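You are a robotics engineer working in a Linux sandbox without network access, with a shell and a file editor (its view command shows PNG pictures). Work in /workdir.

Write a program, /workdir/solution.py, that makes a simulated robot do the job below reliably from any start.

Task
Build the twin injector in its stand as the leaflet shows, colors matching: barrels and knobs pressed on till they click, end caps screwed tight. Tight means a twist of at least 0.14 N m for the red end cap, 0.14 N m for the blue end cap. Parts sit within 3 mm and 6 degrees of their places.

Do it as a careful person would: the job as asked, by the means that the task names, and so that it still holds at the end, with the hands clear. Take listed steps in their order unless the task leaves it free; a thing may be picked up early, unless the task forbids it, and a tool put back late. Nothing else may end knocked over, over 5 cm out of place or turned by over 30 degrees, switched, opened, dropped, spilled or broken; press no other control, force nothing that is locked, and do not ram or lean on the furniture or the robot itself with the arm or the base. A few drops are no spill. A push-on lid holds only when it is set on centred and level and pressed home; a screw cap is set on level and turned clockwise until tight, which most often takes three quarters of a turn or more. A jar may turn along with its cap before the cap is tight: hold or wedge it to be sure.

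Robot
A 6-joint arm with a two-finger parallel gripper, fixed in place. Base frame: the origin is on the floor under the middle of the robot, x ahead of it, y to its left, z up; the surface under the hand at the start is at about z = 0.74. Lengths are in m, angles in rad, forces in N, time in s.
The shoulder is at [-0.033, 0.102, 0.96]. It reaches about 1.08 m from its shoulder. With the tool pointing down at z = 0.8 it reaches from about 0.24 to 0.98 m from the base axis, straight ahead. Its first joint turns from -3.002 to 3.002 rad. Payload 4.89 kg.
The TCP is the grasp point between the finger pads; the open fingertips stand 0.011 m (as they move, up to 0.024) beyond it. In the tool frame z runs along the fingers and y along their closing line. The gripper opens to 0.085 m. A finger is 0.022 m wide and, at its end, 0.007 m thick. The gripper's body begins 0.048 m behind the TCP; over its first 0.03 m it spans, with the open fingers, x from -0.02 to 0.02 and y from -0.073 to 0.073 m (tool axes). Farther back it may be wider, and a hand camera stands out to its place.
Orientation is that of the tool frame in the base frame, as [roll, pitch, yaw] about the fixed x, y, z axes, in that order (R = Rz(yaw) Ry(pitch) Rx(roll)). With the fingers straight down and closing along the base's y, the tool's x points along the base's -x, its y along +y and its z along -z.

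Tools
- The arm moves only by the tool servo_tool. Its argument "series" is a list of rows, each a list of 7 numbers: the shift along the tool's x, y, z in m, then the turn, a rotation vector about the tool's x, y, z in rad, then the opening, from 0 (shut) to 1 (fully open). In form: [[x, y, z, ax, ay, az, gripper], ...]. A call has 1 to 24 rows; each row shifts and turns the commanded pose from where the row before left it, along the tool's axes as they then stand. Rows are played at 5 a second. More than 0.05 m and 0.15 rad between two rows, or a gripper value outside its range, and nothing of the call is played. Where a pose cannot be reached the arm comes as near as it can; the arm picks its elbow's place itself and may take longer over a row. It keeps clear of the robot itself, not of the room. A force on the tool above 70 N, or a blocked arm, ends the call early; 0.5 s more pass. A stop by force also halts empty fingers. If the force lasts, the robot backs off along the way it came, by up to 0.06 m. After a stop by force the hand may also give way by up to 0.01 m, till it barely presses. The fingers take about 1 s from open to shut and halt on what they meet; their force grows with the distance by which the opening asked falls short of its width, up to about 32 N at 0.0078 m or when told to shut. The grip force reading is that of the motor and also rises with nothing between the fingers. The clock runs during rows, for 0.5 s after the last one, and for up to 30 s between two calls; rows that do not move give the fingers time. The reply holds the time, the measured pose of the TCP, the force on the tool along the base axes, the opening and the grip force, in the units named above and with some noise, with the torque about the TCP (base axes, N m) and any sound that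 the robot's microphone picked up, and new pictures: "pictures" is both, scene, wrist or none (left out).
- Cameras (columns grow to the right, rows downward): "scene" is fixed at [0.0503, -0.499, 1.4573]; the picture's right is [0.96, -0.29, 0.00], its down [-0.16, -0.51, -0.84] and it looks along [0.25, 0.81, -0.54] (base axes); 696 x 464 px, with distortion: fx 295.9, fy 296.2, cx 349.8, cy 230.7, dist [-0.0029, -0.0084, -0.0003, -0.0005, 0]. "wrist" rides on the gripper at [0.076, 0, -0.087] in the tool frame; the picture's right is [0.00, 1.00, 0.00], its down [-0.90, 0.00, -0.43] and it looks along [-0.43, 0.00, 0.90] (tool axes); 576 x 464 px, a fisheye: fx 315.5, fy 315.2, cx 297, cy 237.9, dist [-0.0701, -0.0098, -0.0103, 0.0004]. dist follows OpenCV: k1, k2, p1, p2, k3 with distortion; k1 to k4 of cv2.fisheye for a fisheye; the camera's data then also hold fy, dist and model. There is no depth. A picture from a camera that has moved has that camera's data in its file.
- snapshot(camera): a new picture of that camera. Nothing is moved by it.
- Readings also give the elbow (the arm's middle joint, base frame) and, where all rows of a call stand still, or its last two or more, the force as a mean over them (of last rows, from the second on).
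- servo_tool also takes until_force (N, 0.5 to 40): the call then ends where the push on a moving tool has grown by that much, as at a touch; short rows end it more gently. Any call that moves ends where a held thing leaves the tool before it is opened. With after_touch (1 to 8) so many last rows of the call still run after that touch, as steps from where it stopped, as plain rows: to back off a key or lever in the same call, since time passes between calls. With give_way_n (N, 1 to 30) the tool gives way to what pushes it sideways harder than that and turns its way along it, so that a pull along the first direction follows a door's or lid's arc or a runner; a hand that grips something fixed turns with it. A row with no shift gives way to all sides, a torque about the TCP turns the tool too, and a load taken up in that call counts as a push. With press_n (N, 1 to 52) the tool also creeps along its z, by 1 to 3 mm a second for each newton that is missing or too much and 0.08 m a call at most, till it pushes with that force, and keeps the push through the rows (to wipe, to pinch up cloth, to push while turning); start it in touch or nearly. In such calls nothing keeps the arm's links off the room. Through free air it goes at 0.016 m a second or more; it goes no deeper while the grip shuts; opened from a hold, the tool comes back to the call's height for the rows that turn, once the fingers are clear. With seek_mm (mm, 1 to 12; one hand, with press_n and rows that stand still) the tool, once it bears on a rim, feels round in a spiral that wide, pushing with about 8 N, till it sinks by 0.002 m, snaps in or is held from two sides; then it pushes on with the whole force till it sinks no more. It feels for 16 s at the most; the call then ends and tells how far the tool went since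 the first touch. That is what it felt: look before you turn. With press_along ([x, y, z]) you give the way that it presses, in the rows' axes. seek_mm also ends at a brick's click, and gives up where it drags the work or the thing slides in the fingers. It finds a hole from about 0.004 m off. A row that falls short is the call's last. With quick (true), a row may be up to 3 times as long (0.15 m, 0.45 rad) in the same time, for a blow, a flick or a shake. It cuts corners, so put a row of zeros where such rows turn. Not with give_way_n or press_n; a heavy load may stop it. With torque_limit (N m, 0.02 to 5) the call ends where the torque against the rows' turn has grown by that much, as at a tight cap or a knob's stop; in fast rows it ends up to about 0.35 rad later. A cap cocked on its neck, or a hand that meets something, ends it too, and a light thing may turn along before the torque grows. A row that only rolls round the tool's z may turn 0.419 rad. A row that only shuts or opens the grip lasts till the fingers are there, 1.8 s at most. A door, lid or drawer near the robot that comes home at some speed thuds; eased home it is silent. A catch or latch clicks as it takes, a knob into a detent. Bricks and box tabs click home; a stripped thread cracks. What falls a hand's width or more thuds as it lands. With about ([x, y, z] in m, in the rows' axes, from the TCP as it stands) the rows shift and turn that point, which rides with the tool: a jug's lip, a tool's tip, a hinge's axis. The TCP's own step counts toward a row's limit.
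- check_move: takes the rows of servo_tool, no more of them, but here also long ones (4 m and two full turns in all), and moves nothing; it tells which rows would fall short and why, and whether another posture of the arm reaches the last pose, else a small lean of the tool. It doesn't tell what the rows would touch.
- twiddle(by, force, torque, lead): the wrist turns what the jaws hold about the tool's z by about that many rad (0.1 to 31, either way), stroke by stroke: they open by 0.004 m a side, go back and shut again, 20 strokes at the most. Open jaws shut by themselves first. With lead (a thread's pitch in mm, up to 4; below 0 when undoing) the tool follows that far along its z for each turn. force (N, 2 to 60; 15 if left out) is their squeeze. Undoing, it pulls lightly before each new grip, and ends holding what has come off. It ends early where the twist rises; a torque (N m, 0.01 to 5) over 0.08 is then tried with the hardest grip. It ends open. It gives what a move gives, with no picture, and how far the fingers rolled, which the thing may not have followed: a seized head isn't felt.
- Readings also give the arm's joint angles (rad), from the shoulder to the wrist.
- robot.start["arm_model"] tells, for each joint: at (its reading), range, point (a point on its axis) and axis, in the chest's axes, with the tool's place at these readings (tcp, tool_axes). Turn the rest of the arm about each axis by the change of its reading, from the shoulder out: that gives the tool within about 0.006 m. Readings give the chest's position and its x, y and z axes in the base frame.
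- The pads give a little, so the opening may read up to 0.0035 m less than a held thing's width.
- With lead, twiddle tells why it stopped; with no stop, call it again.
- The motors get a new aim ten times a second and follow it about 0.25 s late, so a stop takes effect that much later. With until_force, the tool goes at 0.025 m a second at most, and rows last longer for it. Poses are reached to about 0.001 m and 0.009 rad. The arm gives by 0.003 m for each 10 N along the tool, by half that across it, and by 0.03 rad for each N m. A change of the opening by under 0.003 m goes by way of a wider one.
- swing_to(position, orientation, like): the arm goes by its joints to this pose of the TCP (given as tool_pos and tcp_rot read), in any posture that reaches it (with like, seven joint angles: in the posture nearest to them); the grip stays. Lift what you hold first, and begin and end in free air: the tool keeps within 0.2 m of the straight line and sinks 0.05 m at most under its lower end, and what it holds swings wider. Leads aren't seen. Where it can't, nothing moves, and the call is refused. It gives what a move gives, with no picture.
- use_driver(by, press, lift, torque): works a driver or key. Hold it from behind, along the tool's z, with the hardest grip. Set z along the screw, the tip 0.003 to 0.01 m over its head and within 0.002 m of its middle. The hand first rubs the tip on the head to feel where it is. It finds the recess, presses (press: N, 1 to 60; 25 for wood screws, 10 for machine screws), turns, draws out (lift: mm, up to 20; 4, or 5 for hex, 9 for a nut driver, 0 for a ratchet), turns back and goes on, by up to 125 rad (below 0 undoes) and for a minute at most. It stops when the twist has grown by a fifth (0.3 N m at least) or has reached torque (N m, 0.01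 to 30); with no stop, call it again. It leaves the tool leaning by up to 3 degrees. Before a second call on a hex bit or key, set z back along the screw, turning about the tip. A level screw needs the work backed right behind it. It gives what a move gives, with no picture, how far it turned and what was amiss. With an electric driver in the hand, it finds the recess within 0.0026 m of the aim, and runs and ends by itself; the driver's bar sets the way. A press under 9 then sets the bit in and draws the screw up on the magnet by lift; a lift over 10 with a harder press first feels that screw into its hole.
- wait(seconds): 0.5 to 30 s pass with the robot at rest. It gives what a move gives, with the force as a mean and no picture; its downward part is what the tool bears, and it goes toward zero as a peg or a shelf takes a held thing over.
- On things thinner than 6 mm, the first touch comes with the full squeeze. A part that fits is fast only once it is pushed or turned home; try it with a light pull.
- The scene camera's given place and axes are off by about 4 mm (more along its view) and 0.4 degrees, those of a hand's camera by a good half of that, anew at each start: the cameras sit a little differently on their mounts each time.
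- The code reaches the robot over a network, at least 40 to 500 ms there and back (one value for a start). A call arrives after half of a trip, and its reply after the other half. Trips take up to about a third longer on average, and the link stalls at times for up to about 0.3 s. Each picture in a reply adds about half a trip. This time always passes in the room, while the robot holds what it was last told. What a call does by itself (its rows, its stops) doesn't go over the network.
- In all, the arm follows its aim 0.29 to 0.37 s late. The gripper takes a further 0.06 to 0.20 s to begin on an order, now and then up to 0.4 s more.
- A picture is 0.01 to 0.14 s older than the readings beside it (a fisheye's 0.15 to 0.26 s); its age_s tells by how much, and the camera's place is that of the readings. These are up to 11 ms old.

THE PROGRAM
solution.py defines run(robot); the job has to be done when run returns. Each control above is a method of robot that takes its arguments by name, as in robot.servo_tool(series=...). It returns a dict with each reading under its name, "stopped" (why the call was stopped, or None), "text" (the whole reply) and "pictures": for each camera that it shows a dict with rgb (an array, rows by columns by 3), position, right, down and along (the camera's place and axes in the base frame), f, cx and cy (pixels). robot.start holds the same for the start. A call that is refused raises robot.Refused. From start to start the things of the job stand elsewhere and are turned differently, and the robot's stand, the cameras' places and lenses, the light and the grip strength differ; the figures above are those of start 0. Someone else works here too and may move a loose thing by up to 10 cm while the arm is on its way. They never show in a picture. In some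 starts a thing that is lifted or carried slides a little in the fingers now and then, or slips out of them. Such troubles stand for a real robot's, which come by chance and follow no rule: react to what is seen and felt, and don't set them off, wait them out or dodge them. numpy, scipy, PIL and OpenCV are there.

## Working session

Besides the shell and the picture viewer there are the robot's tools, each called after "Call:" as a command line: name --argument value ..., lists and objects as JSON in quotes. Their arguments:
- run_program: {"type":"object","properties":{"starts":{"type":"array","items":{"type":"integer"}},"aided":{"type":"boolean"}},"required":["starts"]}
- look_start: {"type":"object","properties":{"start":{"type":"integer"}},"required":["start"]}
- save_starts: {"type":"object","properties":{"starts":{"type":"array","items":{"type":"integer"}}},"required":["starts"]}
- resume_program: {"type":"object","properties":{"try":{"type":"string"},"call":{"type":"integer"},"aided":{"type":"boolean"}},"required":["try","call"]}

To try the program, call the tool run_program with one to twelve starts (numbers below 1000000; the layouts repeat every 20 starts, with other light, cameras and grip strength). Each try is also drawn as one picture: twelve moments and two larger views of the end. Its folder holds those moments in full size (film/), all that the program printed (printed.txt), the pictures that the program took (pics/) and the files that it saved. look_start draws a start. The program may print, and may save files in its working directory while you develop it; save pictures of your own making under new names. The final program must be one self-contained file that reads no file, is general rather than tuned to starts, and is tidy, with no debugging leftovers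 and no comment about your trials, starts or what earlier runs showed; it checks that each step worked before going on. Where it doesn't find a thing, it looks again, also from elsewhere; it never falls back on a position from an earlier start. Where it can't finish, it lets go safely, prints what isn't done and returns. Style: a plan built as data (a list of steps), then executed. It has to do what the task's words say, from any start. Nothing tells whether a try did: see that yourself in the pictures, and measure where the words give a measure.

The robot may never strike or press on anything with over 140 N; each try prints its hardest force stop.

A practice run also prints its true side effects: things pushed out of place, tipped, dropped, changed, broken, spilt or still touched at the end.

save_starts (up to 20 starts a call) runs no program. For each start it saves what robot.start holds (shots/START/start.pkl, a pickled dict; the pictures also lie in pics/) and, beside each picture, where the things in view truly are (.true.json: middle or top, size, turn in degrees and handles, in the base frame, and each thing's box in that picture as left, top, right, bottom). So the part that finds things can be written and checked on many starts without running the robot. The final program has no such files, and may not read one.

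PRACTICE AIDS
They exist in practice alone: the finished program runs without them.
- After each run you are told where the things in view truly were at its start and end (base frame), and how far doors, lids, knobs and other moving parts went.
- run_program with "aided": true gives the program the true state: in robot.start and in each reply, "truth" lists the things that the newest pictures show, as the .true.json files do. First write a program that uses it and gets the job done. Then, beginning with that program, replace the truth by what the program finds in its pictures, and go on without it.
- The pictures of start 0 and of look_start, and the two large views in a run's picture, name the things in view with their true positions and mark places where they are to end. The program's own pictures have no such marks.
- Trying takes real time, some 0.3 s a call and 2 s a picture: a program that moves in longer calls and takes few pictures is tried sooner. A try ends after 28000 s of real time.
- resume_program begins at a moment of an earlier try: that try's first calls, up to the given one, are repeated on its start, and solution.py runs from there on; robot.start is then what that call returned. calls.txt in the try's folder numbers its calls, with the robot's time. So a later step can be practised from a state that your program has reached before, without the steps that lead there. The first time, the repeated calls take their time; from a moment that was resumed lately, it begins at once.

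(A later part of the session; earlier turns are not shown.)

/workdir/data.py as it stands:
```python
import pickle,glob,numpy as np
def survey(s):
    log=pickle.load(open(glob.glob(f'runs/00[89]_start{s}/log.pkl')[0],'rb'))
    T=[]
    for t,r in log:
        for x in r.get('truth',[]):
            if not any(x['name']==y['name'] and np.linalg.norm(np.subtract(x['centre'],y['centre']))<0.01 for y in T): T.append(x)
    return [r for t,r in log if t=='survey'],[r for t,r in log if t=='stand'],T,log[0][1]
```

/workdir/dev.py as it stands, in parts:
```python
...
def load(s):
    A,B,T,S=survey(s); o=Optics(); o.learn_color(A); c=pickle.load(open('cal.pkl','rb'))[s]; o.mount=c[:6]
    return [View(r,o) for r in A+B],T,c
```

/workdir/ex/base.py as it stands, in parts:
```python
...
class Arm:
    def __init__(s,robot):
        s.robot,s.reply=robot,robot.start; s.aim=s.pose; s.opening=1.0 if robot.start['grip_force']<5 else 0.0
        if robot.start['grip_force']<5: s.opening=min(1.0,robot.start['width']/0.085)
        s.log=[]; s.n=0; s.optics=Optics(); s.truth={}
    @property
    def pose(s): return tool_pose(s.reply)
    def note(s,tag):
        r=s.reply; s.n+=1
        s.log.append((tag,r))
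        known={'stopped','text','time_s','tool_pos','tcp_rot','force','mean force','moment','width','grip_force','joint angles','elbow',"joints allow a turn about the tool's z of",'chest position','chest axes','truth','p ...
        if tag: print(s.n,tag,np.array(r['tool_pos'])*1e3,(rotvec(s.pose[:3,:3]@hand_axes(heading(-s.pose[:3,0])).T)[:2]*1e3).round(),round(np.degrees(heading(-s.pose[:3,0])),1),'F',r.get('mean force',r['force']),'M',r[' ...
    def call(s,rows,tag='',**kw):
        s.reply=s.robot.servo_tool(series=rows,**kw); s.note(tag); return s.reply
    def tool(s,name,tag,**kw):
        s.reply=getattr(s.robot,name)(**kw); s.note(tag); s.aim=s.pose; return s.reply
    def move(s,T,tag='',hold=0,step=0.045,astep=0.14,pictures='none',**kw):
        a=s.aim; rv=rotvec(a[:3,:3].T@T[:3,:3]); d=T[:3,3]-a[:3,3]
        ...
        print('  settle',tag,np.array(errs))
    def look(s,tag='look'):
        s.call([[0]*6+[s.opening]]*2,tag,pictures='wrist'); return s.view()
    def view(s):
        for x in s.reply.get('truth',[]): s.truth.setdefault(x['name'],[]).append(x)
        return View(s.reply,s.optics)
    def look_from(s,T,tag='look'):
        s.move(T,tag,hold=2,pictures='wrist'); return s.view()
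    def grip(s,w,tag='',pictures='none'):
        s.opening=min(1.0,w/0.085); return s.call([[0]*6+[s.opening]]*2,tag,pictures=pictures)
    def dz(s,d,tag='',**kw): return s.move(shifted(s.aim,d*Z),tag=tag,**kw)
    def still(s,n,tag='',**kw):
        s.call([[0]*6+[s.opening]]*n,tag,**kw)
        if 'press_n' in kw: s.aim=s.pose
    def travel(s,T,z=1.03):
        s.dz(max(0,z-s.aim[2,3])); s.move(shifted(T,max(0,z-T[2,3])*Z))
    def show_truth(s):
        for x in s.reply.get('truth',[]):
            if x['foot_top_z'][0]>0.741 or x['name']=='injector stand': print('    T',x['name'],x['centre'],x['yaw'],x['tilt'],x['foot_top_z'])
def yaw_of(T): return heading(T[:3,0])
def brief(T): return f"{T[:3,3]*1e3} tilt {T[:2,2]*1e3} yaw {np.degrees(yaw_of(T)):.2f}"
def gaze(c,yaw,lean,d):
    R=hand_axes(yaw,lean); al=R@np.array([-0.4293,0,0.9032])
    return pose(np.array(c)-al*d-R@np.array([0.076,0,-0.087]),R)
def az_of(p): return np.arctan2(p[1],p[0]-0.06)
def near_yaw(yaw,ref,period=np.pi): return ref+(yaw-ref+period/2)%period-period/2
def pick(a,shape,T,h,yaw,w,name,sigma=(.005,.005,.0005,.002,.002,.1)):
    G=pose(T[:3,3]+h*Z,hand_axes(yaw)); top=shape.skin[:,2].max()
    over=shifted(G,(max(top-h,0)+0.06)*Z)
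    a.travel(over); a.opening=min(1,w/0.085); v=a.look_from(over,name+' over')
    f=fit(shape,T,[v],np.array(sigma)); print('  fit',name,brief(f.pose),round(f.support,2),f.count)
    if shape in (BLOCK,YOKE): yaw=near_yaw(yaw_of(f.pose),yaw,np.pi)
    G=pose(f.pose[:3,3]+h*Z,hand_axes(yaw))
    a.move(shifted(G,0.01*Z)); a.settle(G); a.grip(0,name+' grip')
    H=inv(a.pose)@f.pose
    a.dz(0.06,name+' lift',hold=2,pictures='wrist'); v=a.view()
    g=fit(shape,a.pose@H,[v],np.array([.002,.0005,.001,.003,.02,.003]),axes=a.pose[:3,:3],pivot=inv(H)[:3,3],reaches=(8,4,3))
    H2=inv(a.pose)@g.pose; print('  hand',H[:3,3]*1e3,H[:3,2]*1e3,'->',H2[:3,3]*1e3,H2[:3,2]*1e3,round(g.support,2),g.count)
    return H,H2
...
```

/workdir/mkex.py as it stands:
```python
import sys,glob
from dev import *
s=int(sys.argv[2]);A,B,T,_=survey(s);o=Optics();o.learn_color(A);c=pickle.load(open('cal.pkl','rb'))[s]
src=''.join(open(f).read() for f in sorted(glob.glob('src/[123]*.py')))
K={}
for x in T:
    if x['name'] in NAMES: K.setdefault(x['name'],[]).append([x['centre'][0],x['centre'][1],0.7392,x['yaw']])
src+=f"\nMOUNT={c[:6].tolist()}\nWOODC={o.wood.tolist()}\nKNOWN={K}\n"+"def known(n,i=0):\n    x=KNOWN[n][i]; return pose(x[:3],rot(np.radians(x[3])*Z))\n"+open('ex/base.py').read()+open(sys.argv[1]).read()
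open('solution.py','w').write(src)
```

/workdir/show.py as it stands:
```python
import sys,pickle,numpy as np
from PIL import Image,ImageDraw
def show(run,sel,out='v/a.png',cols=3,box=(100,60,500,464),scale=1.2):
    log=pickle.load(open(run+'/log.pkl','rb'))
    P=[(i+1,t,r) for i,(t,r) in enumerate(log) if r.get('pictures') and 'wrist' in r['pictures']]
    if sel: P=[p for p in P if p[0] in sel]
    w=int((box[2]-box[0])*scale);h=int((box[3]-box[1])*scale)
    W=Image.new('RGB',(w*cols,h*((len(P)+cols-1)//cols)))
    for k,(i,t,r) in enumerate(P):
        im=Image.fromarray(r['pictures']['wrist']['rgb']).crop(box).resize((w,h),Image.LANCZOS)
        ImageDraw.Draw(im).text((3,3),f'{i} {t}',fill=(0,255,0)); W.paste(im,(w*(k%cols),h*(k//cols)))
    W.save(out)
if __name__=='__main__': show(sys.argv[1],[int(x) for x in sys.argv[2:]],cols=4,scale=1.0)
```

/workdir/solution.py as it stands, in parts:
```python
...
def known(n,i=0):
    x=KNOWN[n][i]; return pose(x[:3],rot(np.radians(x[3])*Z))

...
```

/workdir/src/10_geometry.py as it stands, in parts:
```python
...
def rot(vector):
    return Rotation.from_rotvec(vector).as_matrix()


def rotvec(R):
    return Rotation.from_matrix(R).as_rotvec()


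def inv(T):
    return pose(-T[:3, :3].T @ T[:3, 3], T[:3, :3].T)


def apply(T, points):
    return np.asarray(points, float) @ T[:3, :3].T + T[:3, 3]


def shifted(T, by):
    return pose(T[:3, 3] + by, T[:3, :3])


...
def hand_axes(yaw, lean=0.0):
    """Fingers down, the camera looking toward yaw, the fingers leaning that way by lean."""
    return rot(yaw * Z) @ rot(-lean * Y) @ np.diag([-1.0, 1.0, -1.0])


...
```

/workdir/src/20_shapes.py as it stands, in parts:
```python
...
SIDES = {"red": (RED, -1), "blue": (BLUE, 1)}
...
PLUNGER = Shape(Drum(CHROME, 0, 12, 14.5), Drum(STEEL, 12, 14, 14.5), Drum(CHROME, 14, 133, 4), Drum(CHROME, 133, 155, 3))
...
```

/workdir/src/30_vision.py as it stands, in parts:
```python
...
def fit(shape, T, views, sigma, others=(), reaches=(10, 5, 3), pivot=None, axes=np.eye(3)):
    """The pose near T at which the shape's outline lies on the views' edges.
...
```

```bash
cd /workdir && cat > t1.py <<'EOF'
from dev import *
L=pickle.load(open('runs/011_start17/q.pkl','rb'))
T0=L[0][1]
for i,(t,C,M,q) in enumerate(L):
    if t in('go','p0','p1','r0','r2') : print(t,((C[:3,3]-T0[:3,3])*1e3).round(1),((M[:3,3]-T0[:3,3])*1e3).round(1),(rotvec(C[:3,:3]@T0[:3,:3].T)*1e3).round(),(rotvec(M[:3,:3]@T0[:3,:3].T)*1e3).round())
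    if t in('down','rand'): print(t,((M[:3,3]-C[:3,3])*1e3).round(1),(rotvec(M[:3,:3]@C[:3,:3].T)*1e3).round())
EOF
python3 t1.py | tr -s ' '
```

```text
go [0. 0. 0.] [-1.7 2.4 -1.3] [0. 0. 0.] [5. 5. 1.]
p0 [0.3 0. 0. ] [-0.5 2. -1.5] [0. 0. 0.] [ 2. -1. 1.]
p0 [0.6 0. 0. ] [-0.3 1.3 -1.6] [0. 0. 0.] [ 2. -1. 1.]
p0 [0.9 0. 0. ] [ 0.3 0.1 -0.6] [0. 0. 0.] [ 2. -1. 1.]
p0 [1.2 0. 0. ] [ 1.2 0.6 -0.5] [0. 0. 0.] [ 2. -1. 1.]
p0 [1.5 0. 0. ] [ 1.2 0.5 -0.4] [0. 0. 0.] [ 2. -1. 1.]
p0 [1.8 0. 0. ] [ 1.2 0.5 -0.5] [0. 0. 0.] [ 2. -1. 1.]
p0 [2.1 0. 0. ] [ 2.2 0.9 -0.6] [0. 0. 0.] [ 2. -1. 1.]
p0 [2.4 0. 0. ] [ 2.3 0.9 -0.6] [0. 0. 0.] [ 2. -1. 1.]
p0 [2.7 0. 0. ] [ 2.3 0.9 -0.6] [0. 0. 0.] [ 2. -1. 1.]
p0 [3. 0. 0.] [ 2.3 0.9 -0.6] [0. 0. 0.] [ 2. -1. 1.]
p0 [2.7 0. 0. ] [2.1 1.1 0.7] [0. 0. 0.] [ 2. -1. 1.]
p0 [2.4 0. 0. ] [2.4 0.4 0.6] [0. 0. 0.] [ 2. -1. 1.]
p0 [2.1 0. 0. ] [ 1.8 -0.2 0.6] [0. 0. 0.] [ 2. -1. 1.]
p0 [1.8 0. 0. ] [ 1.8 -0.1 0.5] [0. 0. 0.] [ 2. -1. 1.]
p0 [1.5 0. 0. ] [ 1.9 -0.9 -0.3] [0. 0. 0.] [ 2. -1. 1.]
p0 [1.2 0. 0. ] [ 1.4 0.2 -0.2] [0. 0. 0.] [ 2. -1. 1.]
p0 [0.9 0. 0. ] [ 0.8 -0.2 -1.1] [0. 0. 0.] [ 2. -1. 1.]
p0 [0.6 0. 0. ] [ 0.8 -0. -1.1] [0. 0. 0.] [ 2. -1. 1.]
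p0 [0.3 0. 0. ] [-0.3 0. -0.2] [0. 0. 0.] [ 2. -1. 1.]
p0 [0. 0. 0.] [-0.2 0. -0.3] [0. 0. 0.] [ 2. -1. 1.]
p1 [0. 0.3 0. ] [-0.2 0. -0.2] [0. 0. 0.] [ 2. -1. 1.]
p1 [0. 0.6 0. ] [-0.2 0. -0.3] [0. 0. 0.] [ 2. -1. 1.]
p1 [0. 0.9 0. ] [-0.2 0. -0.3] [0. 0. 0.] [ 2. -1. 1.]
p1 [0. 1.2 0. ] [-0.8 1.2 -1.1] [0. 0. 0.] [ 2. -1. 1.]
p1 [0. 1.5 0. ] [-0.4 1. -0.2] [0. 0. 0.] [ 2. -1. 1.]
p1 [0. 1.8 0. ] [-0.3 2.5 0. ] [0. 0. 0.] [ 2. -1. 1.]
p1 [0. 2.1 0. ] [-1.2 1.8 -0.2] [0. 0. 0.] [ 2. -1. 1.]
p1 [0. 2.4 0. ] [-1.2 1.8 -0.2] [0. 0. 0.] [ 2. -1. 1.]
p1 [0. 2.7 0. ] [-1.6 2.9 -0.1] [0. 0. 0.] [ 2. -1. 1.]
p1 [0. 3. 0.] [-0.6 3.1 -0.2] [0. 0. 0.] [ 2. -1. 1.]
p1 [0. 2.7 0. ] [-0.6 3.1 -0.1] [0. 0. 0.] [ 2. -1. 1.]
p1 [0. 2.4 0. ] [-0.6 3.1 -0.2] [0. 0. 0.] [ 2. -1. 1.]
p1 [0. 2.1 0. ] [-0.3 2.6 -0.1] [0. 0. 0.] [ 2. -1. 1.]
p1 [0. 1.8 0. ] [-0.4 2.5 0. ] [0. 0. 0.] [ 2. -1. 1.]
p1 [0. 1.5 0. ] [0. 1.6 0. ] [0. 0. 0.] [ 2. -1. 1.]
p1 [0. 1.2 0. ] [-0.8 1.3 0. ] [0. 0. 0.] [ 2. -1. 1.]
p1 [0. 0.9 0. ] [-1.7 0.8 0.1] [0. 0. 0.] [ 2. -1. 1.]
p1 [0. 0.6 0. ] [-1.5 1. 0. ] [0. 0. 0.] [ 2. -1. 1.]
p1 [0. 0.3 0. ] [-1.1 0.1 0. ] [0. 0. 0.] [ 2. -1. 1.]
p1 [0. 0. 0.] [ 0.1 -0.2 -1.2] [0. 0. 0.] [ 4. -0. 1.]
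r0 [0. 0. 0.] [-0.1 -0.3 -1. ] [ 2. 0. -0.] [ 2. -1. 1.]
r0 [0. 0. 0.] [-0.1 -0.3 -1. ] [ 5. 0. -0.] [ 2. -1. 1.]
r0 [0. 0. 0.] [-0.1 -0.3 -1. ] [ 8. 0. -0.] [ 2. -1. 1.]
r0 [0. 0. 0.] [ 0. -0.1 0.5] [10. 0. 0.] [10. 3. 1.]
r0 [0. 0. 0.] [ 0. -0.2 -0.5] [12. 0. -0.] [10. 3. 1.]
r0 [0. 0. 0.] [ 0. -0.2 -0.4] [15. -0. -0.] [10. 3. 1.]
r0 [0. 0. 0.] [-0.1 -0.6 -0.3] [17. -0. -0.] [20. 1. 1.]
r0 [0. 0. 0.] [-0.1 -0.6 -0.4] [20. 0. -0.] [18. -0. 1.]
r0 [0. 0. 0.] [-0.1 -0.5 -0.4] [17. -0. -0.] [18. -0. 1.]
r0 [0. 0. 0.] [ 0.8 0. -0.5] [15. -0. -0.] [20. 1. 1.]
r0 [0. 0. 0.] [ 0.8 0. -0.5] [12. 0. -0.] [18. -0. 1.]
r0 [0. 0. 0.] [ 0. -0.1 0.5] [10. 0. 0.] [11. -3. 2.]
r0 [0. 0. 0.] [ 0. -0.2 0.4] [ 8. 0. -0.] [10. -2. 2.]
r0 [0. 0. 0.] [ 0. -0.2 0.4] [ 5. 0. -0.] [11. -3. 2.]
r0 [0. 0. 0.] [-0.9 -0.2 -0.3] [ 2. 0. -0.] [ 2. -1. 2.]
r0 [0. 0. 0.] [-0.9 -0.5 0.7] [0. 0. 0.] [ 2. -1. 2.]
r2 [0. 0. 0.] [-0.4 -0.6 -0.6] [0. 0. 3.] [ 2. -1. 3.]
r2 [0. 0. 0.] [-0.4 -0.6 -0.6] [0. 0. 5.] [ 2. -1. 3.]
r2 [0. 0. 0.] [-0.4 -0.6 -0.6] [0. 0. 7.] [ 2. -1. 3.]
r2 [0. 0. 0.] [-0.4 -0.6 -0.6] [ 0. 0. 10.] [ 2. -1. 12.]
r2 [0. 0. 0.] [-0.9 0.4 -0.7] [ 0. 0. 13.] [ 2. -1. 12.]
r2 [0. 0. 0.] [-0.3 -0.7 0.4] [ 0. 0. 15.] [ 2. -1. 12.]
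r2 [0. 0. 0.] [-0.9 0.5 0.1] [ 0. 0. 17.] [ 2. -1. 20.]
r2 [0. 0. 0.] [0. 1.1 0.1] [ 0. 0. 20.] [ 2. -1. 20.]
r2 [0. 0. 0.] [-0.8 0.6 0.5] [ 0. 0. 17.] [ 2. -1. 19.]
r2 [0. 0. 0.] [-0.3 -0.1 0.2] [ 0. 0. 15.] [ 2. -1. 19.]
r2 [0. 0. 0.] [-0.3 -0.1 0.2] [ 0. 0. 13.] [ 2. -1. 10.]
r2 [0. 0. 0.] [-0.3 -0.6 -0.8] [ 0. 0. 10.] [ 2. -1. 10.]
r2 [0. 0. 0.] [ 0.7 0.2 -0.7] [0. 0. 7.] [ 2. -1. 12.]
r2 [0. 0. 0.] [ 0.7 0.2 -0.6] [0. 0. 5.] [ 2. -1. 1.]
r2 [0. 0. 0.] [ 0.7 0.2 -0.6] [0. 0. 3.] [ 2. -1. 1.]
r2 [0. 0. 0.] [-0.7 0.6 -0.7] [0. 0. 0.] [ 2. -1. 1.]
down [-0.7 0.8 -1.3] [ 2. -1. 1.]
down [-0.9 0.6 -1. ] [ 2. -1. 1.]
down [-0.5 -0.1 -0.6] [ 4. -0. 1.]
down [-0.3 0.1 -0.2] [ 2. -1. 3.]
down [-0.4 -0.1 -0.5] [ 2. -1. 1.]
down [-0.6 0.3 -0.9] [3. 2. 1.]
down [-0.3 0.1 -0.9] [ 2. -1. 1.]
down [-0.5 0.3 -0.9] [ 2. -1. 3.]
down [-0.2 0.3 -0.4] [ 4. -0. 1.]
down [-0.1 0.1 0.2] [ 4. -0. 1.]
down [-0.4 0.2 0.3] [ 2. -1. 3.]
down [-0.3 0. 0.2] [ 4. -0. 3.]
down [-0.3 0.3 0.5] [ 2. -1. 3.]
down [-0.1 0.2 0.8] [ 2. -1. 1.]
down [-1.2 -0.1 0.5] [ 4. -0. 1.]
down [-0.1 0.3 1.4] [ 2. -1. 3.]
down [-0.7 -0.4 0.1] [ 2. -1. 1.]
down [-1. -0.2 0.1] [ 4. -0. 3.]
down [ 0.1 0.3 -0.1] [ 2. -1. 3.]
down [-0.7 -0.3 -0.3] [ 4. -0. 3.]
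rand [-1.1 -1.3 0.6] [ 1. -2. 2.]
rand [-0.6 -2. -0.9] [-3. 3. -3.]
rand [-1.2 0.4 0.7] [-1. -4. -0.]
rand [-2.1 -1.4 -2.7] [ 3. -3. -2.]
rand [-0.9 2.4 -1.2] [-4. 0. 3.]
rand [-0.3 5.1 1. ] [-1. -5. 1.]
rand [-1.8 2. -2.1] [-1. 5. 1.]
rand [-0.8 -0.6 -1. ] [-1. 2. 1.]
rand [-0.4 -0.7 -0.3] [ 1. -5. 0.]
rand [-0.3 -3.4 1.1] [-5. 1. -2.]
rand [ 3.4 -1.2 1. ] [ 1. -2. -1.]
rand [-0.9 -0.8 0.9] [-3. -1. 0.]
rand [ 1. -0.7 0.5] [ 3. -4. -1.]
rand [-2.1 0.6 -0.6] [3. 3. 0.]
rand [-2. -0.7 -1.9] [-0. -2. -1.]
rand [ 2.2 -0.6 -0.7] [0. 0. 1.]
rand [ 2.1 1.2 -0.7] [-4. 4. -1.]
rand [ 0.8 0.7 -0.3] [ 4. 2. -2.]
rand [ 1.4 0.2 -0.3] [-1. 5. -2.]
rand [-0.3 -1.4 -0.1] [-0. 3. -2.]
rand [-0.1 0.1 0. ] [ 1. 3. -1.]
rand [-1. 0.5 0.5] [-2. -3. 1.]
rand [-1.2 -0.3 1.8] [ 1. -5. 1.]
rand [-0. -0.7 0.5] [-1. -5. 0.]
rand [-1.8 -0.6 1.5] [-5. -4. 2.]
```

```bash
cd /workdir && python3 - <<'EOF'
s=open('ex/base.py').read()
a=s.index("        m=s.pose\n        if s.reply['stopped'] or 'press_n'"); b=s.index("    def look(s,tag")
s=s[:a]+'''        m=s.pose
        if s.reply['stopped'] or 'press_n' in kw: s.aim=pose(m[:3,3],T[:3,:3] if 'seek_mm' not in kw else m[:3,:3])
        elif hold>=2 and np.linalg.norm(s.reply['force'])<5:
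            dp=m[:3,3]-T[:3,3]; dr=rotvec(m[:3,:3]@T[:3,:3].T)
            s.aim=pose(T[:3,3]+dp-np.clip(dp,-.0007,.0007),rot(dr-np.clip(dr,-.006,.006))@T[:3,:3])
        else: s.aim=T
        return s.reply
    def settle(s,T,points=((0,0,0),),tol=0.0005,tag=''):
        s.move(T,hold=2); errs=[]
        for i in range(5):
            m=s.pose; e=(apply(T,points)-apply(m,points)).mean(0); errs.append(np.hypot(*e[:2])*1e3)
            if errs[-1]<tol*1e3 or i==4: break
            s.move(pose(s.aim[:3,3]+0.7*e*[1,1,0],T[:3,:3]))
        print('  settle',tag,np.array(errs))
'''+s[b:]
s=s.replace("""    f=fit(shape,T,[v],np.array(sigma)); print('  fit',name,brief(f.pose),round(f.support,2),f.count)
""","""    f=fit(shape,T,[v],np.array(sigma)); print('  fit',name,brief(f.pose),round(f.support,2),f.count)
    if f.support<0.25:
        v=a.look_from(shifted(over,0.08*Z),'relook')
        x=min([x for x in a.reply['truth'] if name.split()[-1] in x['name'] and (len(name.split())==1 or name.split()[0] in x['name'])],key=lambda x:np.linalg.norm(x['centre']-T[:3,3])); print('MOVED',x)
        assert x['tilt']<3
        return pick(a,shape,pose([*x['centre'][:2],0.7392],rot(np.radians(x['yaw'])*Z)),h,yaw,w,name,sigma)
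""")
s=s.replace("if 'press_n' in kw: s.aim=s.pose\n","if 'press_n' in kw: s.aim=pose(s.pose[:3,3]-0.0003*max(0,s.reply['force'][2])*Z,s.pose[:3,:3] if 'seek_mm' in kw else s.aim[:3,:3])\n")
open('ex/base.py','w').write(s)
EOF
python3 mkex.py ex/m1.py 11
```

```text
(no output)
```

Call:
run_program --starts '[11]' --aided true

```text
start 11: the program ran to its end; ended at 173 s after 82 calls; force stops 0; side effects: none; picture: runs/012_start11/film.png
truly, at the start (base frame, m): injector stand middle [0.649, 0.225, 0.766], turned -55.0 degrees; blending block middle [0.44, 0.102, 0.764], turned 156.0 degrees; plunger middle [0.613, -0.147, 0.817], turned -67.0 degrees; plunger middle [0.842, -0.199, 0.817], turned -123.0 degrees; gold yoke middle [0.716, -0.028, 0.746], turned -167.0 degrees; red barrel middle [0.514, 0.359, 0.799], turned 30.0 degrees; red end cap middle [0.607, -0.018, 0.749], turned -130.0 degrees; push-on knob middle [0.63, 0.06, 0.752], turned -67.0 degrees; blue barrel middle [0.483, 0.196, 0.799], turned 130.0 degrees; blue end cap middle [0.848, -0.031, 0.749], turned 44.0 degrees; push-on knob middle [0.745, 0.13, 0.752], turned -135.0 degrees
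truly, at the end (base frame, m): injector stand middle [0.649, 0.225, 0.766], turned -55.0 degrees; blending block middle [0.65, 0.225, 0.784], turned -55.0 degrees; plunger middle [0.613, -0.147, 0.817], turned -67.0 degrees; plunger middle [0.842, -0.199, 0.817], turned -123.0 degrees; gold yoke middle [0.716, -0.028, 0.746], turned -167.0 degrees; red barrel middle [0.629, 0.255, 0.854], turned -63.0 degrees; red end cap middle [0.607, -0.018, 0.749], turned -130.0 degrees; push-on knob middle [0.63, 0.06, 0.752], turned -67.0 degrees; blue barrel middle [0.67, 0.196, 0.854], turned 49.0 degrees; blue end cap middle [0.848, -0.031, 0.749], turned 44.0 degrees; leaflet middle [0.74, 0.406, 0.873], turned -46.0 degrees; barrel board middle [0.361, 0.318, 0.751], turned -45.0 degrees
0.0372 41.6  
  hand [ 0.44  0.64 99.69] [  -4.66   -3.7  -999.98] -> [ -0.17   0.53 100.16] [  -1.26   -3.17 -999.99] 0.39 191
67 over port [669.4 194.7 936.5] [-1. -1.] -54.9 F [0.42, -0.05, -1.88] M [0.01, 0.0, 0.03] w 0.0372 41.9  
  block now [650.17 225.45 758.9 ] tilt [-4.79 -1.84] yaw -54.72 0.34029388427734375 308
  settle  [0.39]
69 at port [669.4 195.7 910.7] [-1. -1.] -54.9 F [-0.02, 0.14, -1.28] M [-0.01, 0.02, 0.02] w 0.0372 41.9  
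70 down [669.6 195.8 901.6] [-1.  1.] -54.9 F [-1.4, 0.5, -3.3] M [-0.01, 0.01, 0.01] w 0.0372 41.7 stopped in row 6: the force on the tool changed by as much as was aske {'stopped in row 6': "the force on the tool changed by as much as was asked; the commanded pose now lies on the row's line, as far along as the tool got"}
71 rest [669.8 195.8 902. ] [2. 1.] -54.9 F [-0.46, 0.5, -3.88] M [0.04, 0.05, 0.01] w 0.0372 41.6  
72 press 8 [670.4 195.7 898.3] [-1.  1.] -54.9 F [-1.59, 0.08, 5.5] M [-0.03, 0.16, 0.02] w 0.0372 41.7  
73 press 14 [669.9 195.7 896.7] [ 1. -1.] -54.9 F [-2.4, 0.03, 11.62] M [0.01, 0.2, -0.02] w 0.0372 41.7  
74 press 20 [670.4 195.7 893.1] [ 0. -4.] -54.7 F [-3.27, 0.28, 16.55] M [0.02, 0.13, 0.09] w 0.0372 41.7  {'heard': 'snap'}
75 press 28 [670.4 195.3 889.5] [-0. -8.] -54.6 F [-3.22, 0.06, 24.65] M [-0.02, 0.1, 0.13] w 0.0372 42.3  
76 press 36 [670.6 195.6 880.6] [-2. -9.] -54.7 F [-4.63, -1.83, 30.18] M [-0.11, 0.28, 0.09] w 0.0372 41.8  
77 press 44 [670.7 195.6 880.1] [-6. -6.] -54.8 F [-7.29, -1.78, 41.54] M [-0.23, 0.36, 0.08] w 0.0372 41.8  
78 ease [670.6 195.6 880.1] [-8. -8.] -54.7 F [-5.62, -0.89, 34.18] M [-0.27, 0.35, -0.01] w 0.0372 41.8  
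79 pull [670.6 195.6 880.1] [-8. -8.] -54.7 F [-4.36, -1.07, 30.79] M [-0.26, 0.31, 0.02] w 0.0372 41.6  
81 open [670.6 195.8 880.1] [-9. -4.] -54.7 F [-0.21, -0.15, -0.02] M [-0.01, 0.0, 0.01] w 0.0557 0.0  
82 up [668.8 195.1 942.8] [-1. -2.] -54.7 F [-0.66, -0.14, 1.04] M [-0.01, -0.05, 0.01] w 0.0557 0.1  
    T injector stand [0.649, 0.225, 0.766] -55.0 0 [0.74, 0.792]
    T blending block [0.65, 0.225, 0.784] -55.0 0 [0.76, 0.808]
    T red barrel [0.629, 0.255, 0.854] -63.0 0 [0.794, 0.913]
    T blue barrel [0.67, 0.196, 0.854] 49.0 0 [0.794, 0.913]
B= [[0.5772042916172321, 0.8165856827316996, -0.004798801543462626, 0.6498188318071236], [-0.8165988030484314, 0.5772027367099841, -0.0018427138612100522, 0.2254801526514757], [0.0012651476273793458, 0.004982317945371546, 0.9999867878674061, 0.7588893926800564], [0.0, 0.0, 0.0, 1.0]]
```

```bash
cd /workdir && cut -c1-170 runs/012_start11/printed.txt | head -64 | tr -s ' '; rm -f v/*; python3 show.py runs/012_start11
```

```text
3 stand [637.2 253.7 903.9] [-1. -2.] -65.2 F [0.1, 0.19, -0.38] M [0.02, 0.02, 0.0] w 0.0851 0.0 
 single [649.28 225.28 741.04] tilt [-0.48 5.19] yaw -54.51 0.76
4 stand [619.5 214.2 903.7] [ 4. -2.] 21.0 F [-0.26, 0.18, -0.25] M [0.05, 0.0, -0.02] w 0.0851 0.1 
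 single [649.2 225.66 740.79] tilt [-5.63 2.49] yaw -54.50 0.75
5 stand [657.4 195.1 904.3] [-2. 3.] 106.9 F [0.13, -0.18, -0.22] M [-0.01, 0.0, -0.02] w 0.0851 0.1 
 single [649.01 225.56 741.49] tilt [-1.84 1.54] yaw -54.78 0.7
 measured stand [649.21 225.51 741.55] tilt [0.14 4.57] yaw -54.69 0.71 1417
 T injector stand [0.649, 0.225, 0.766] -55.0 0 [0.74, 0.792]
8 block over [438.9 102.8 847.8] [ 3. -1.] -24.2 F [0.97, -0.09, -0.44] M [0.01, 0.0, -0.03] w 0.0705 0.0 
 fit block [440.49 102.49 738.82] tilt [-0.59 0.3 ] yaw 156.13 0.9 526
 settle [0.51 0.51 0.51 0.62 0.76]
15 block grip [440.1 102. 778.9] [ 4. -2.] -24.2 F [-0.04, 0.22, 0.03] M [0.01, 0.0, -0.02] w 0.0438 40.7 
16 block lift [440. 102.4 840.1] [ 4. -2.] -24.2 F [-0.62, 0.14, -2.96] M [0.0, 0.0, 0.03] w 0.0438 41.3 
 hand [-0.15 0.42 40.09] [ 0.66 4.62 -999.99] -> [-0.6 0.34 39.63] [ 8.08 4.32 -999.96] 0.76 437
19 block over stand [650.4 225.9 841.5] [-14. -1.] 124.7 F [0.35, -0.13, -3.98] M [0.0, -0.01, 0.01] w 0.0438 41.5 
 stand now [648.93 225.39 741.72] tilt [0.09 4.58] yaw -54.74 0.8343367576599121 349
 settle [0.27]
21 block at stand [650. 225.6 817.4] [-14. -1.] 124.7 F [0.03, 0.12, -3.56] M [0.03, -0.01, 0.01] w 0.0438 41.3 
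22 down [649.5 225.5 810.2] [-15. 0.] 124.9 F [-1.1, -2.4, -4.0] M [-0.06, 0.01, 0.13] w 0.0438 41.5 stopped in row 5: the force on the tool changed by as much as was a
23 rest [649.6 225.5 810.3] [-16. -1.] 125.0 F [-1.95, -1.87, -3.93] M [-0.06, 0.04, 0.17] w 0.0438 41.6 
24 press [649.3 225.3 803.3] [-12. 2.] 125.0 F [-3.97, -0.05, -2.02] M [0.05, 0.04, 0.15] w 0.0438 41.2 
25 rest [649.3 225.3 803.2] [-12. 1.] 125.0 F [-5.24, 1.0, -0.95] M [0.04, 0.05, 0.18] w 0.0438 41.4 
26 open [649.3 225.4 803.2] [-12. 2.] 125.0 F [-0.17, -0.04, -0.64] M [0.04, 0.0, 0.01] w 0.0603 0.1 
27 up [650.6 224.7 883. ] [-13. 0.] 125.0 F [-0.4, 0.5, 0.3] M [0.01, -0.02, 0.0] w 0.0603 0.1 
28 block [648.1 231. 880.3] [-10. -9.] -175.0 F [0.2, -0.6, 0.0] M [-0.02, 0.0, -0.02] w 0.0603 0.0 {'out of reach, approached as far as the arm can': 'row 9 (row 9: j
 single [649.63 225.25 758.69] tilt [-1.15 0.74] yaw -54.70 0.66
29 block [640.9 221.2 880.6] [-9. -1.] 20.4 F [0.25, -0.06, 0.19] M [0.01, 0.01, 0.0] w 0.0603 0.0 
 single [649.82 225.48 758.83] tilt [-0.29 3.29] yaw -54.75 0.82
30 block [653.3 215. 880.3] [-5. -2.] 106.4 F [0.03, 0.23, 0.02] M [0.0, -0.01, 0.02] w 0.0603 0.0 
 single [649.46 225.36 758.64] tilt [-0.69 1.09] yaw -54.69 0.76
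 measured block [649.82 225.48 758.89] tilt [-4.8 -1.84] yaw -54.75 0.74 1565
 T injector stand [0.649, 0.225, 0.766] -55.0 0 [0.74, 0.792]
 T blending block [0.649, 0.225, 0.784] -55.0 0 [0.76, 0.808]
33 red barrel over [512.7 358.8 917.1] [-8. -4.] 38.3 F [0.51, 0.2, -0.64] M [0.02, -0.03, 0.02] w 0.0603 0.1 
 fit red barrel [514.29 359.09 739.21] tilt [-0.36 -0.2 ] yaw 30.01 0.85 172
 settle [0.45]
36 red barrel grip [514.1 359.5 838.4] [-3. -2.] 38.3 F [0.13, 0.05, 0.17] M [0.01, 0.01, 0.05] w 0.0379 40.7 
37 red barrel lift [514.9 358.7 898.1] [-3. -2.] 38.3 F [-0.5, -0.32, -0.74] M [-0.02, 0.0, 0.03] w 0.0379 40.2 
 hand [ 0.1 -0.08 99.19] [ 0.41 -3.52 -999.99] -> [-0.34 0.01 99.81] [ -1.41 -1.11 -1000. ] 0.81 190
40 over port [629.7 255.5 937.1] [-7. -3.] -55.0 F [0.35, 0.37, -1.69] M [0.0, -0.02, 0.0] w 0.0379 40.8 
 block now [650.43 225.18 758.89] tilt [-4.79 -1.86] yaw -54.59 0.6503761410713196 143
 settle [1.46 0.27]
43 at port [628.9 255. 911. ] [2. 1.] -55.0 F [0.15, 0.07, -1.18] M [0.02, 0.0, 0.0] w 0.0379 40.7 
44 down [628.4 254.8 901.2] [ 0. -0.] -55.0 F [0.6, 0.9, -2.6] M [0.01, -0.02, 0.04] w 0.0379 40.3 stopped in row 6: the force on the tool changed by as much as was aske 
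45 rest [628.4 254.8 901.4] [ 0. -0.] -55.0 F [0.22, -0.14, -2.81] M [-0.04, 0.05, -0.03] w 0.0379 40.6 
46 press 8 [628.6 255. 897.6] [1. 2.] -55.0 F [-1.18, -0.65, 5.1] M [-0.07, 0.19, -0.01] w 0.0379 40.2 
47 press 14 [628.4 254.8 896.5] [-3. -1.] -55.0 F [-2.04, -0.45, 11.79] M [-0.05, 0.18, 0.03] w 0.0379 40.3 
48 press 20 [628.6 254.7 892.1] [-4. -7.] -55.1 F [-1.32, -1.71, 16.62] M [-0.08, 0.13, -0.02] w 0.0379 40.6 {'heard': 'snap'}
49 press 28 [628.6 254.6 880.4] [-3. -9.] -55.3 F [-2.37, -2.3, 20.4] M [-0.09, 0.11, -0.1] w 0.0376 40.3 
50 press 36 [628.7 254.6 879.4] [-4. -7.] -55.2 F [-5.39, -2.85, 33.08] M [-0.11, 0.28, -0.1] w 0.0376 40.7 
51 press 44 [628.7 254.6 879.2] [-4. -7.] -55.2 F [-7.72, -3.58, 42.01] M [-0.17, 0.38, -0.1] w 0.0376 40.9 
52 ease [628.6 254.6 879.2] [-5. -8.] -55.2 F [-4.36, -2.71, 31.99] M [-0.05, 0.38, 0.01] w 0.0376 40.8 
53 pull [628.7 254.6 879.2] [-5. -8.] -55.2 F [-5.61, -3.7, 30.6] M [-0.06, 0.33, -0.06] w 0.0376 41.0 
55 open [628.7 254.5 879.3] [-5. -5.] -55.2 F [0.04, -0.15, 0.01] M [0.02, 0.01, -0.01] w 0.0553 0.1 
56 up [628. 255.6 943.6] [ 2. -3.] -55.2 F [-0.5, -0.06, 0.57] M [0.0, 0.02, 0.0] w 0.0553 0.1 
 T injector stand [0.649, 0.225, 0.766] -55.0 0 [0.74, 0.792]
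 T blending block [0.65, 0.225, 0.784] -55.0 0 [0.76, 0.808]
 T red barrel [0.629, 0.255, 0.854] -63.0 0 [0.794, 0.913]
59 blue barrel over [481.3 197.1 916.7] [ 0. -4.] 24.7 F [0.55, 0.22, -0.49] M [0.0, 0.04, -0.01] w 0.0598 0.0 
 fit blue barrel [482.63 196.38 739.41] tilt [-0.27 -0.24] yaw 130.01 0.72 175
 settle [0.79 0.29]
63 blue barrel grip [482.7 196.1 839.1] [-1. -6.] 24.7 F [0.11, 0.02, 0.22] M [0.02, 0.0, 0.01] w 0.0372 41.5 
64 blue barrel lift [482. 197.3 899.2] [ 0. -4.] 24.7 F [-0.73, -0.11, -0.76] M [0.03, 0.01, -0.01] w 0.0372 41.6 
 hand [ 0.44 0.64 99.69] [ -4.66 -3.7 -999.98] -> [ -0.17 0.53 100.16] [ -1.26 -3.17 -999.99] 0.39 191
```

View /workdir/v/a.png

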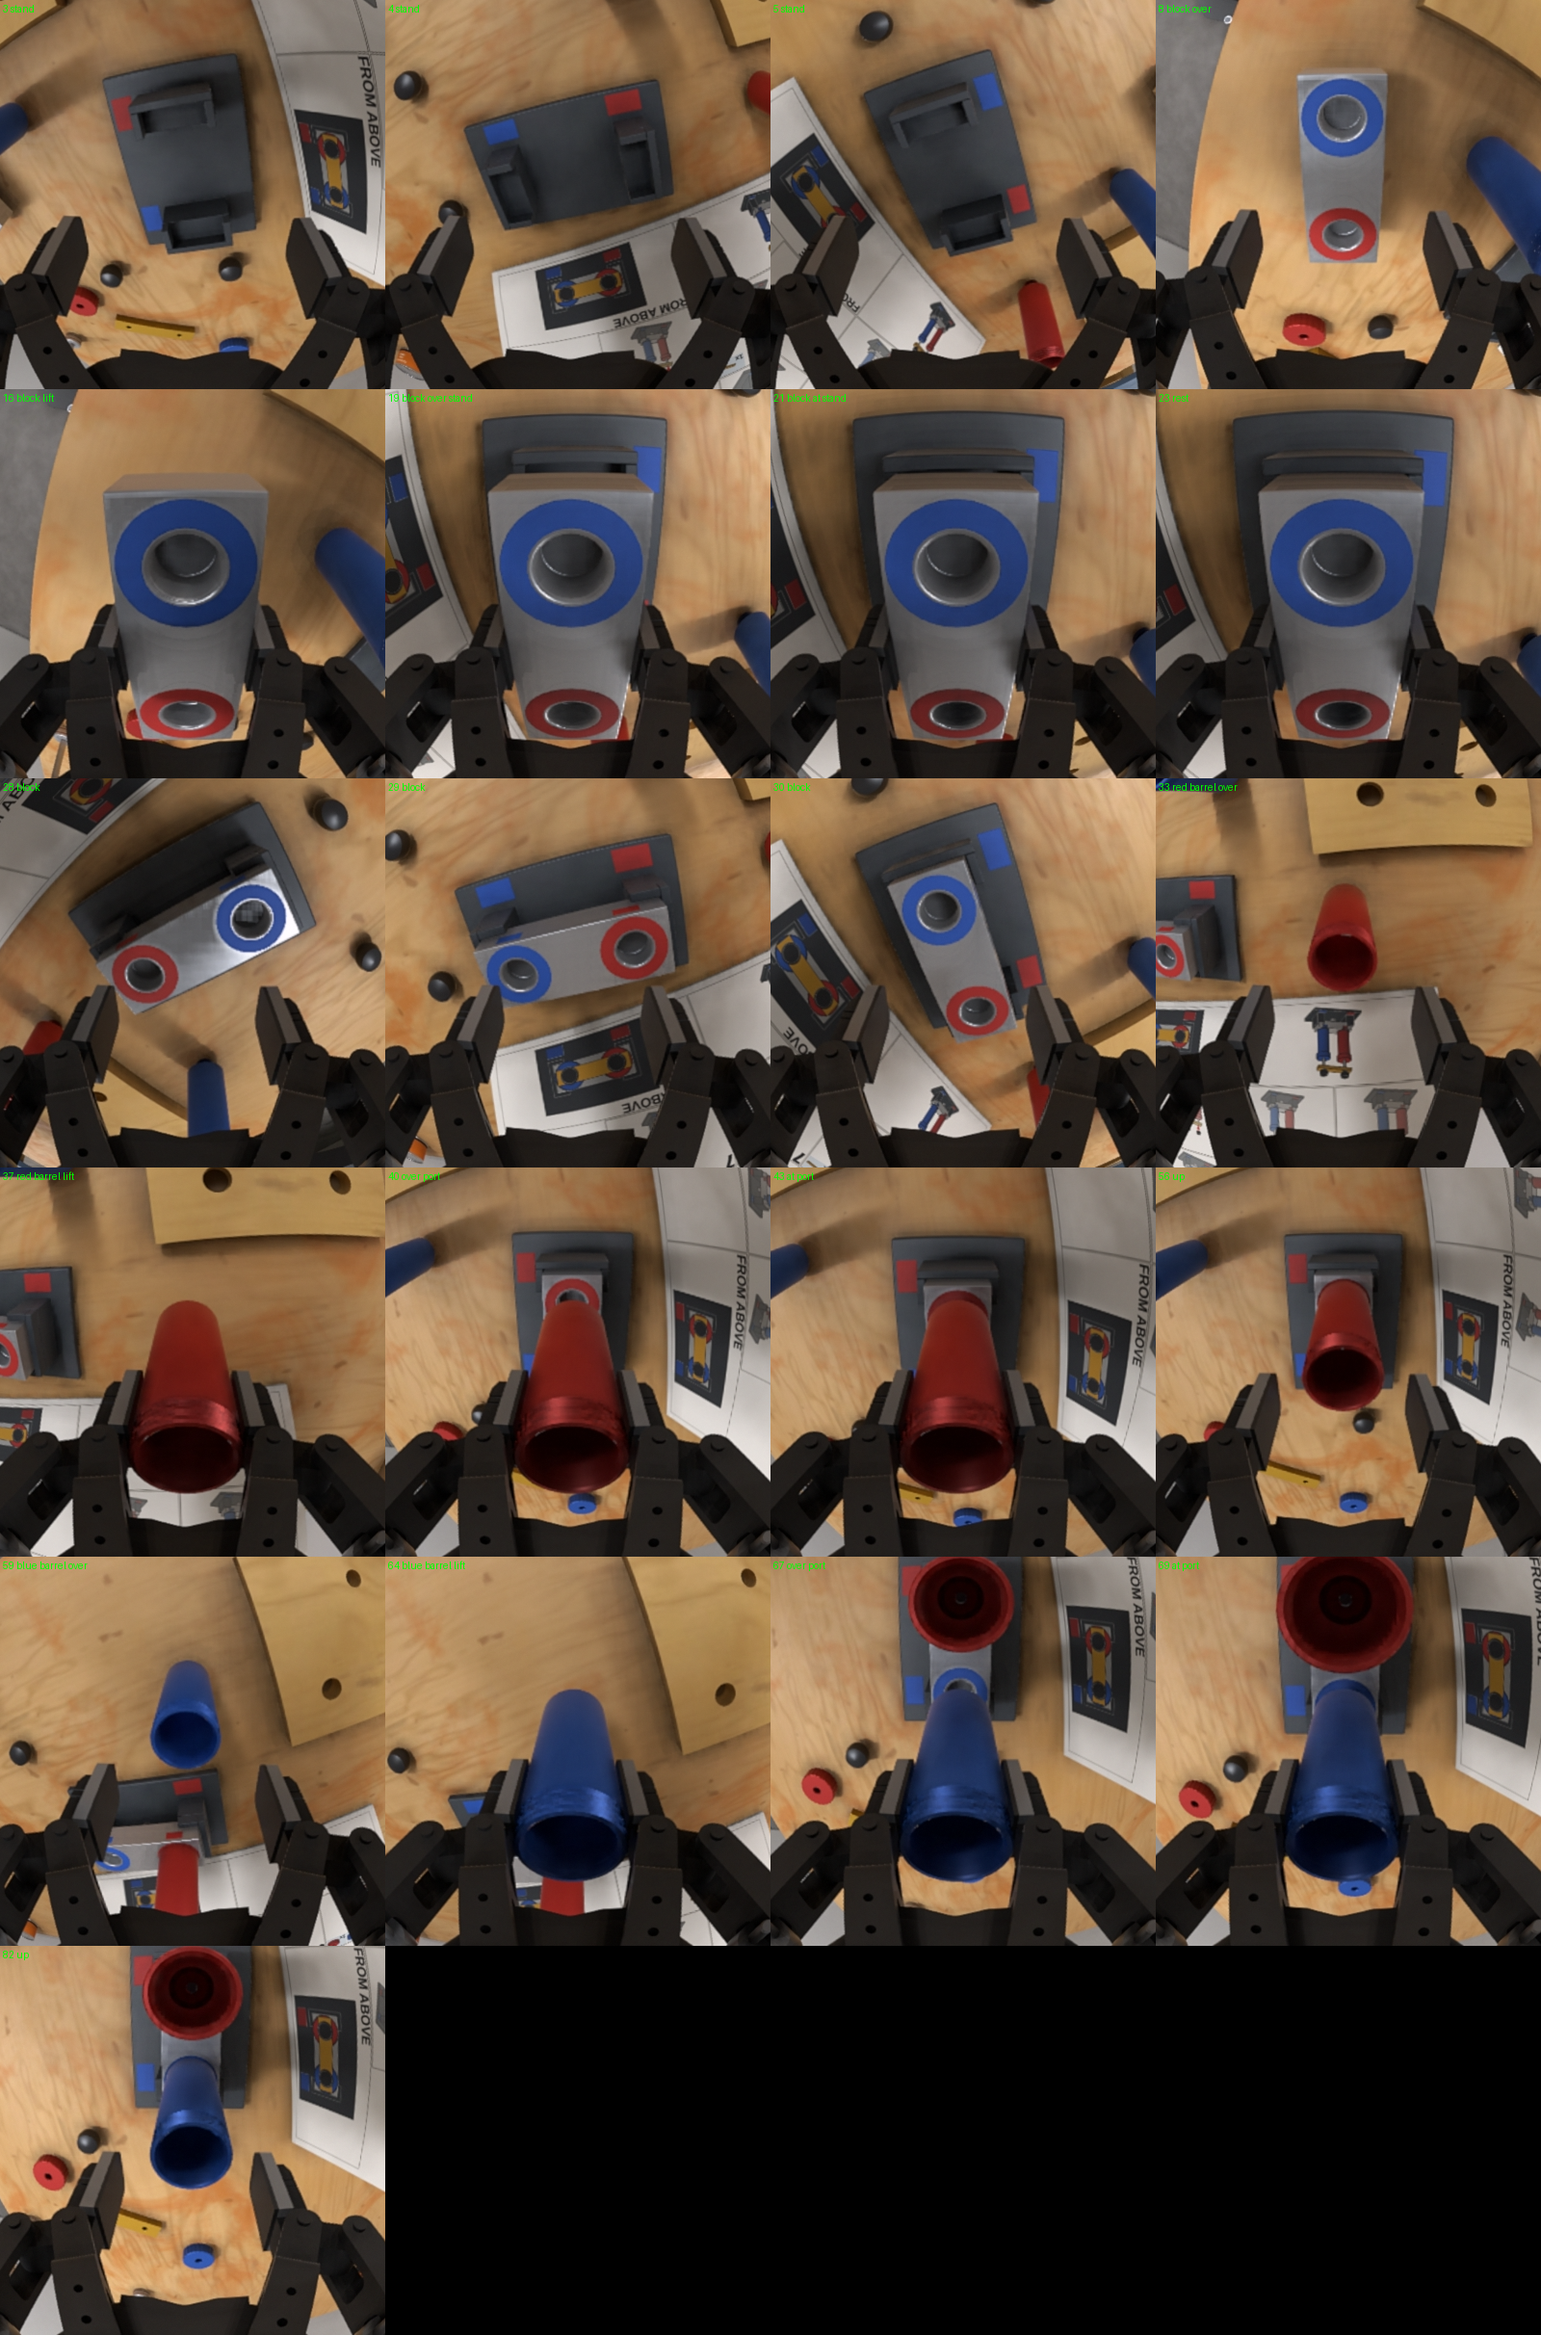

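```bash
cd /workdir && python3 - <<'EOF'
s=open('ex/m1.py').read()
m=s[:s.index('def go(')]
open('ex/base.py','a').write(m)
open('ex/m1.py','w').write(s[s.index('def go('):])
EOF
cat > ex/m2.py <<'EOF'
B=pose([0.6498,0.2255,0.7592],rot(np.radians(-54.73)*Z))
def go(a,robot):
    az=az_of(B[:3,3]); yaw=near_yaw(yaw_of(B),az)
    for i,(side,(col,s)) in enumerate(SIDES.items()):
        P=known('plunger',i)
        a.dz(max(0,1.05-a.aim[2,3]))
        H,H2=pick(a,PLUNGER,P,0.135,az_of(P[:3,3]),0.04,'plunger')
        mouth=apply(B,[s*0.036,0,0.034+0.119])
        R=hand_axes(yaw); goal=pose(mouth-R@H2[:3,3],R)
        a.travel(shifted(goal,0.03*Z),1.13); v=a.look_from(shifted(goal,0.03*Z),'over barrel')
        g=fit(PLUNGER,a.pose@H2,[v],np.array([.002,.0005,.001,.003,.02,.003]),axes=a.pose[:3,:3],pivot=inv(H2)[:3,3],reaches=(8,4,3)); print(' hand now',(inv(a.pose)@g.pose)[:3,3]*1e3,g.support)
        a.settle(shifted(goal,0.004*Z),[H2[:3,3]]); a.look('at barrel')
        a.dz(-0.024,'down',until_force=4,step=0.003); a.still(3,'rest')
        if a.pose[2,3]>goal[2,3]-0.003: a.still(24,'seek',press_n=4,seek_mm=3)
        for k in range(4):
            a.dz(-0.025,'down',until_force=5,step=0.005); st=a.reply['stopped']; a.still(3,'rest')
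            if st: break
        a.still(8,'press',press_n=5)
        a.grip(0.03,'open',pictures='wrist');a.view(); a.show_truth(); a.dz(0.07,'up',hold=2,pictures='wrist'); a.view(); a.show_truth()
    for y in (az-1.2,az,az+1.2): a.look_from(gaze(apply(B,[0,0,0.18]),y,0.15,0.22),'rods')
    a.show_truth()
EOF
python3 mkex.py ex/m2.py 11
```

```text
(no output)
```

Call:
resume_program --try "runs/012_start11" --call 82 --aided true

```text
start 11: the program ran to its end; ended at 279 s after 61 calls; force stops 0; side effects: none; picture: runs/013_start11/film.png
truly, at the start (base frame, m): injector stand middle [0.649, 0.225, 0.766], turned -55.0 degrees; blending block middle [0.44, 0.102, 0.764], turned 156.0 degrees; plunger middle [0.613, -0.147, 0.817], turned -67.0 degrees; plunger middle [0.842, -0.199, 0.817], turned -123.0 degrees; gold yoke middle [0.716, -0.028, 0.746], turned -167.0 degrees; red barrel middle [0.514, 0.359, 0.799], turned 30.0 degrees; red end cap middle [0.607, -0.018, 0.749], turned -130.0 degrees; push-on knob middle [0.63, 0.06, 0.752], turned -67.0 degrees; blue barrel middle [0.483, 0.196, 0.799], turned 130.0 degrees; blue end cap middle [0.848, -0.031, 0.749], turned 44.0 degrees; push-on knob middle [0.745, 0.13, 0.752], turned -135.0 degrees
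truly, at the end (base frame, m): injector stand middle [0.649, 0.225, 0.766], turned -55.0 degrees; blending block middle [0.65, 0.225, 0.784], turned -55.0 degrees; plunger middle [0.629, 0.255, 0.891], turned -106.0 degrees; plunger middle [0.669, 0.196, 0.892], turned -162.0 degrees; gold yoke middle [0.716, -0.028, 0.746], turned -167.0 degrees; red barrel middle [0.629, 0.255, 0.853], turned -63.0 degrees; red end cap middle [0.607, -0.018, 0.749], turned -130.0 degrees; push-on knob middle [0.63, 0.06, 0.752], turned -67.0 degrees; blue barrel middle [0.67, 0.196, 0.854], turned 49.0 degrees; blue end cap middle [0.848, -0.031, 0.749], turned 44.0 degrees; push-on knob middle [0.745, 0.13, 0.752], turned -135.0 degrees; leaflet middle [0.74, 0.406, 0.873], turned -46.0 degrees; barrel board middle [0.361, 0.318, 0.751], turned -45.0 degrees
.06] w 0.0089 42.0  
51 rest [668.9 196.4 975.6] [4. 1.] -54.8 F [0.29, -0.09, -0.78] M [-0.01, -0.03, 0.02] w 0.0089 41.6  
52 down [669.1 196.5 949.7] [5. 2.] -54.8 F [-0.3, 0.4, -0.8] M [-0.04, 0.0, -0.02] w 0.0089 41.3  
53 rest [669.1 196.5 950. ] [5. 2.] -54.8 F [0.16, -0.11, -0.95] M [-0.04, 0.02, 0.04] w 0.0089 41.7  
54 down [668.9 196.4 947.9] [ 5. -1.] -54.8 F [0.7, -0.1, 0.8] M [-0.01, -0.09, 0.0] w 0.0089 41.7 stopped in row 3: the force on the tool changed by as much as was aske {'stopped in row 3': "the force on the tool changed by as much as was asked; the commanded pose now lies on the row's line, as far along as the tool got"}
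55 rest [668.9 196.4 947.9] [ 5. -1.] -54.8 F [0.55, 0.1, 0.13] M [0.01, -0.09, 0.0] w 0.0089 41.7  
56 press [669.1 196.4 947.8] [5. 2.] -54.8 F [0.2, -0.22, 3.71] M [-0.01, 0.02, -0.01] w 0.0089 42.1  
57 open [669.1 196.4 947.8] [5. 2.] -54.8 F [-0.03, 0.05, 0.22] M [-0.02, -0.03, 0.0] w 0.0296 0.1  
    T injector stand [0.649, 0.225, 0.766] -55.0 0 [0.74, 0.792]
    T blending block [0.65, 0.225, 0.784] -55.0 0 [0.76, 0.808]
    T plunger [0.629, 0.255, 0.891] -106.0 0 [0.814, 0.969]
    T plunger [0.669, 0.196, 0.892] -162.0 0 [0.814, 0.969]
    T red barrel [0.629, 0.255, 0.853] -63.0 0 [0.794, 0.913]
    T blue barrel [0.67, 0.196, 0.854] 49.0 0 [0.794, 0.913]
58 up [ 668.9  196.4 1016.1] [5. 2.] -54.8 F [-0.24, -0.13, 0.64] M [0.01, -0.02, -0.01] w 0.0296 0.0  
    T injector stand [0.649, 0.225, 0.766] -55.0 0 [0.74, 0.792]
    T blending block [0.65, 0.225, 0.784] -55.0 0 [0.76, 0.808]
    T plunger [0.629, 0.255, 0.891] -106.0 0 [0.814, 0.969]
    T plunger [0.669, 0.196, 0.892] -162.0 0 [0.814, 0.969]
    T red barrel [0.629, 0.255, 0.853] -63.0 0 [0.794, 0.913]
    T blue barrel [0.67, 0.196, 0.854] 49.0 0 [0.794, 0.913]
59 rods [ 626.9  251.6 1046.6] [-111. -101.] -48.2 F [0.0, 0.49, 0.08] M [0.02, -0.01, -0.01] w 0.0296 0.1  
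60 rods [ 616.7  213.1 1046.8] [  54. -140.] 20.9 F [0.03, 0.28, -0.08] M [0.0, 0.02, 0.01] w 0.0296 0.0  
61 rods [ 649.   190.9 1046.4] [150.  -2.] 89.4 F [-0.02, 0.07, 0.07] M [0.02, 0.0, -0.03] w 0.0296 0.1  
    T injector stand [0.649, 0.225, 0.766] -55.0 0 [0.74, 0.792]
    T blending block [0.65, 0.225, 0.784] -55.0 0 [0.76, 0.808]
    T plunger [0.629, 0.255, 0.891] -106.0 0 [0.814, 0.969]
    T plunger [0.669, 0.196, 0.892] -162.0 0 [0.814, 0.969]
    T red barrel [0.629, 0.255, 0.853] -63.0 0 [0.794, 0.913]
    T blue barrel [0.67, 0.196, 0.854] 49.0 0 [0.794, 0.913]
```

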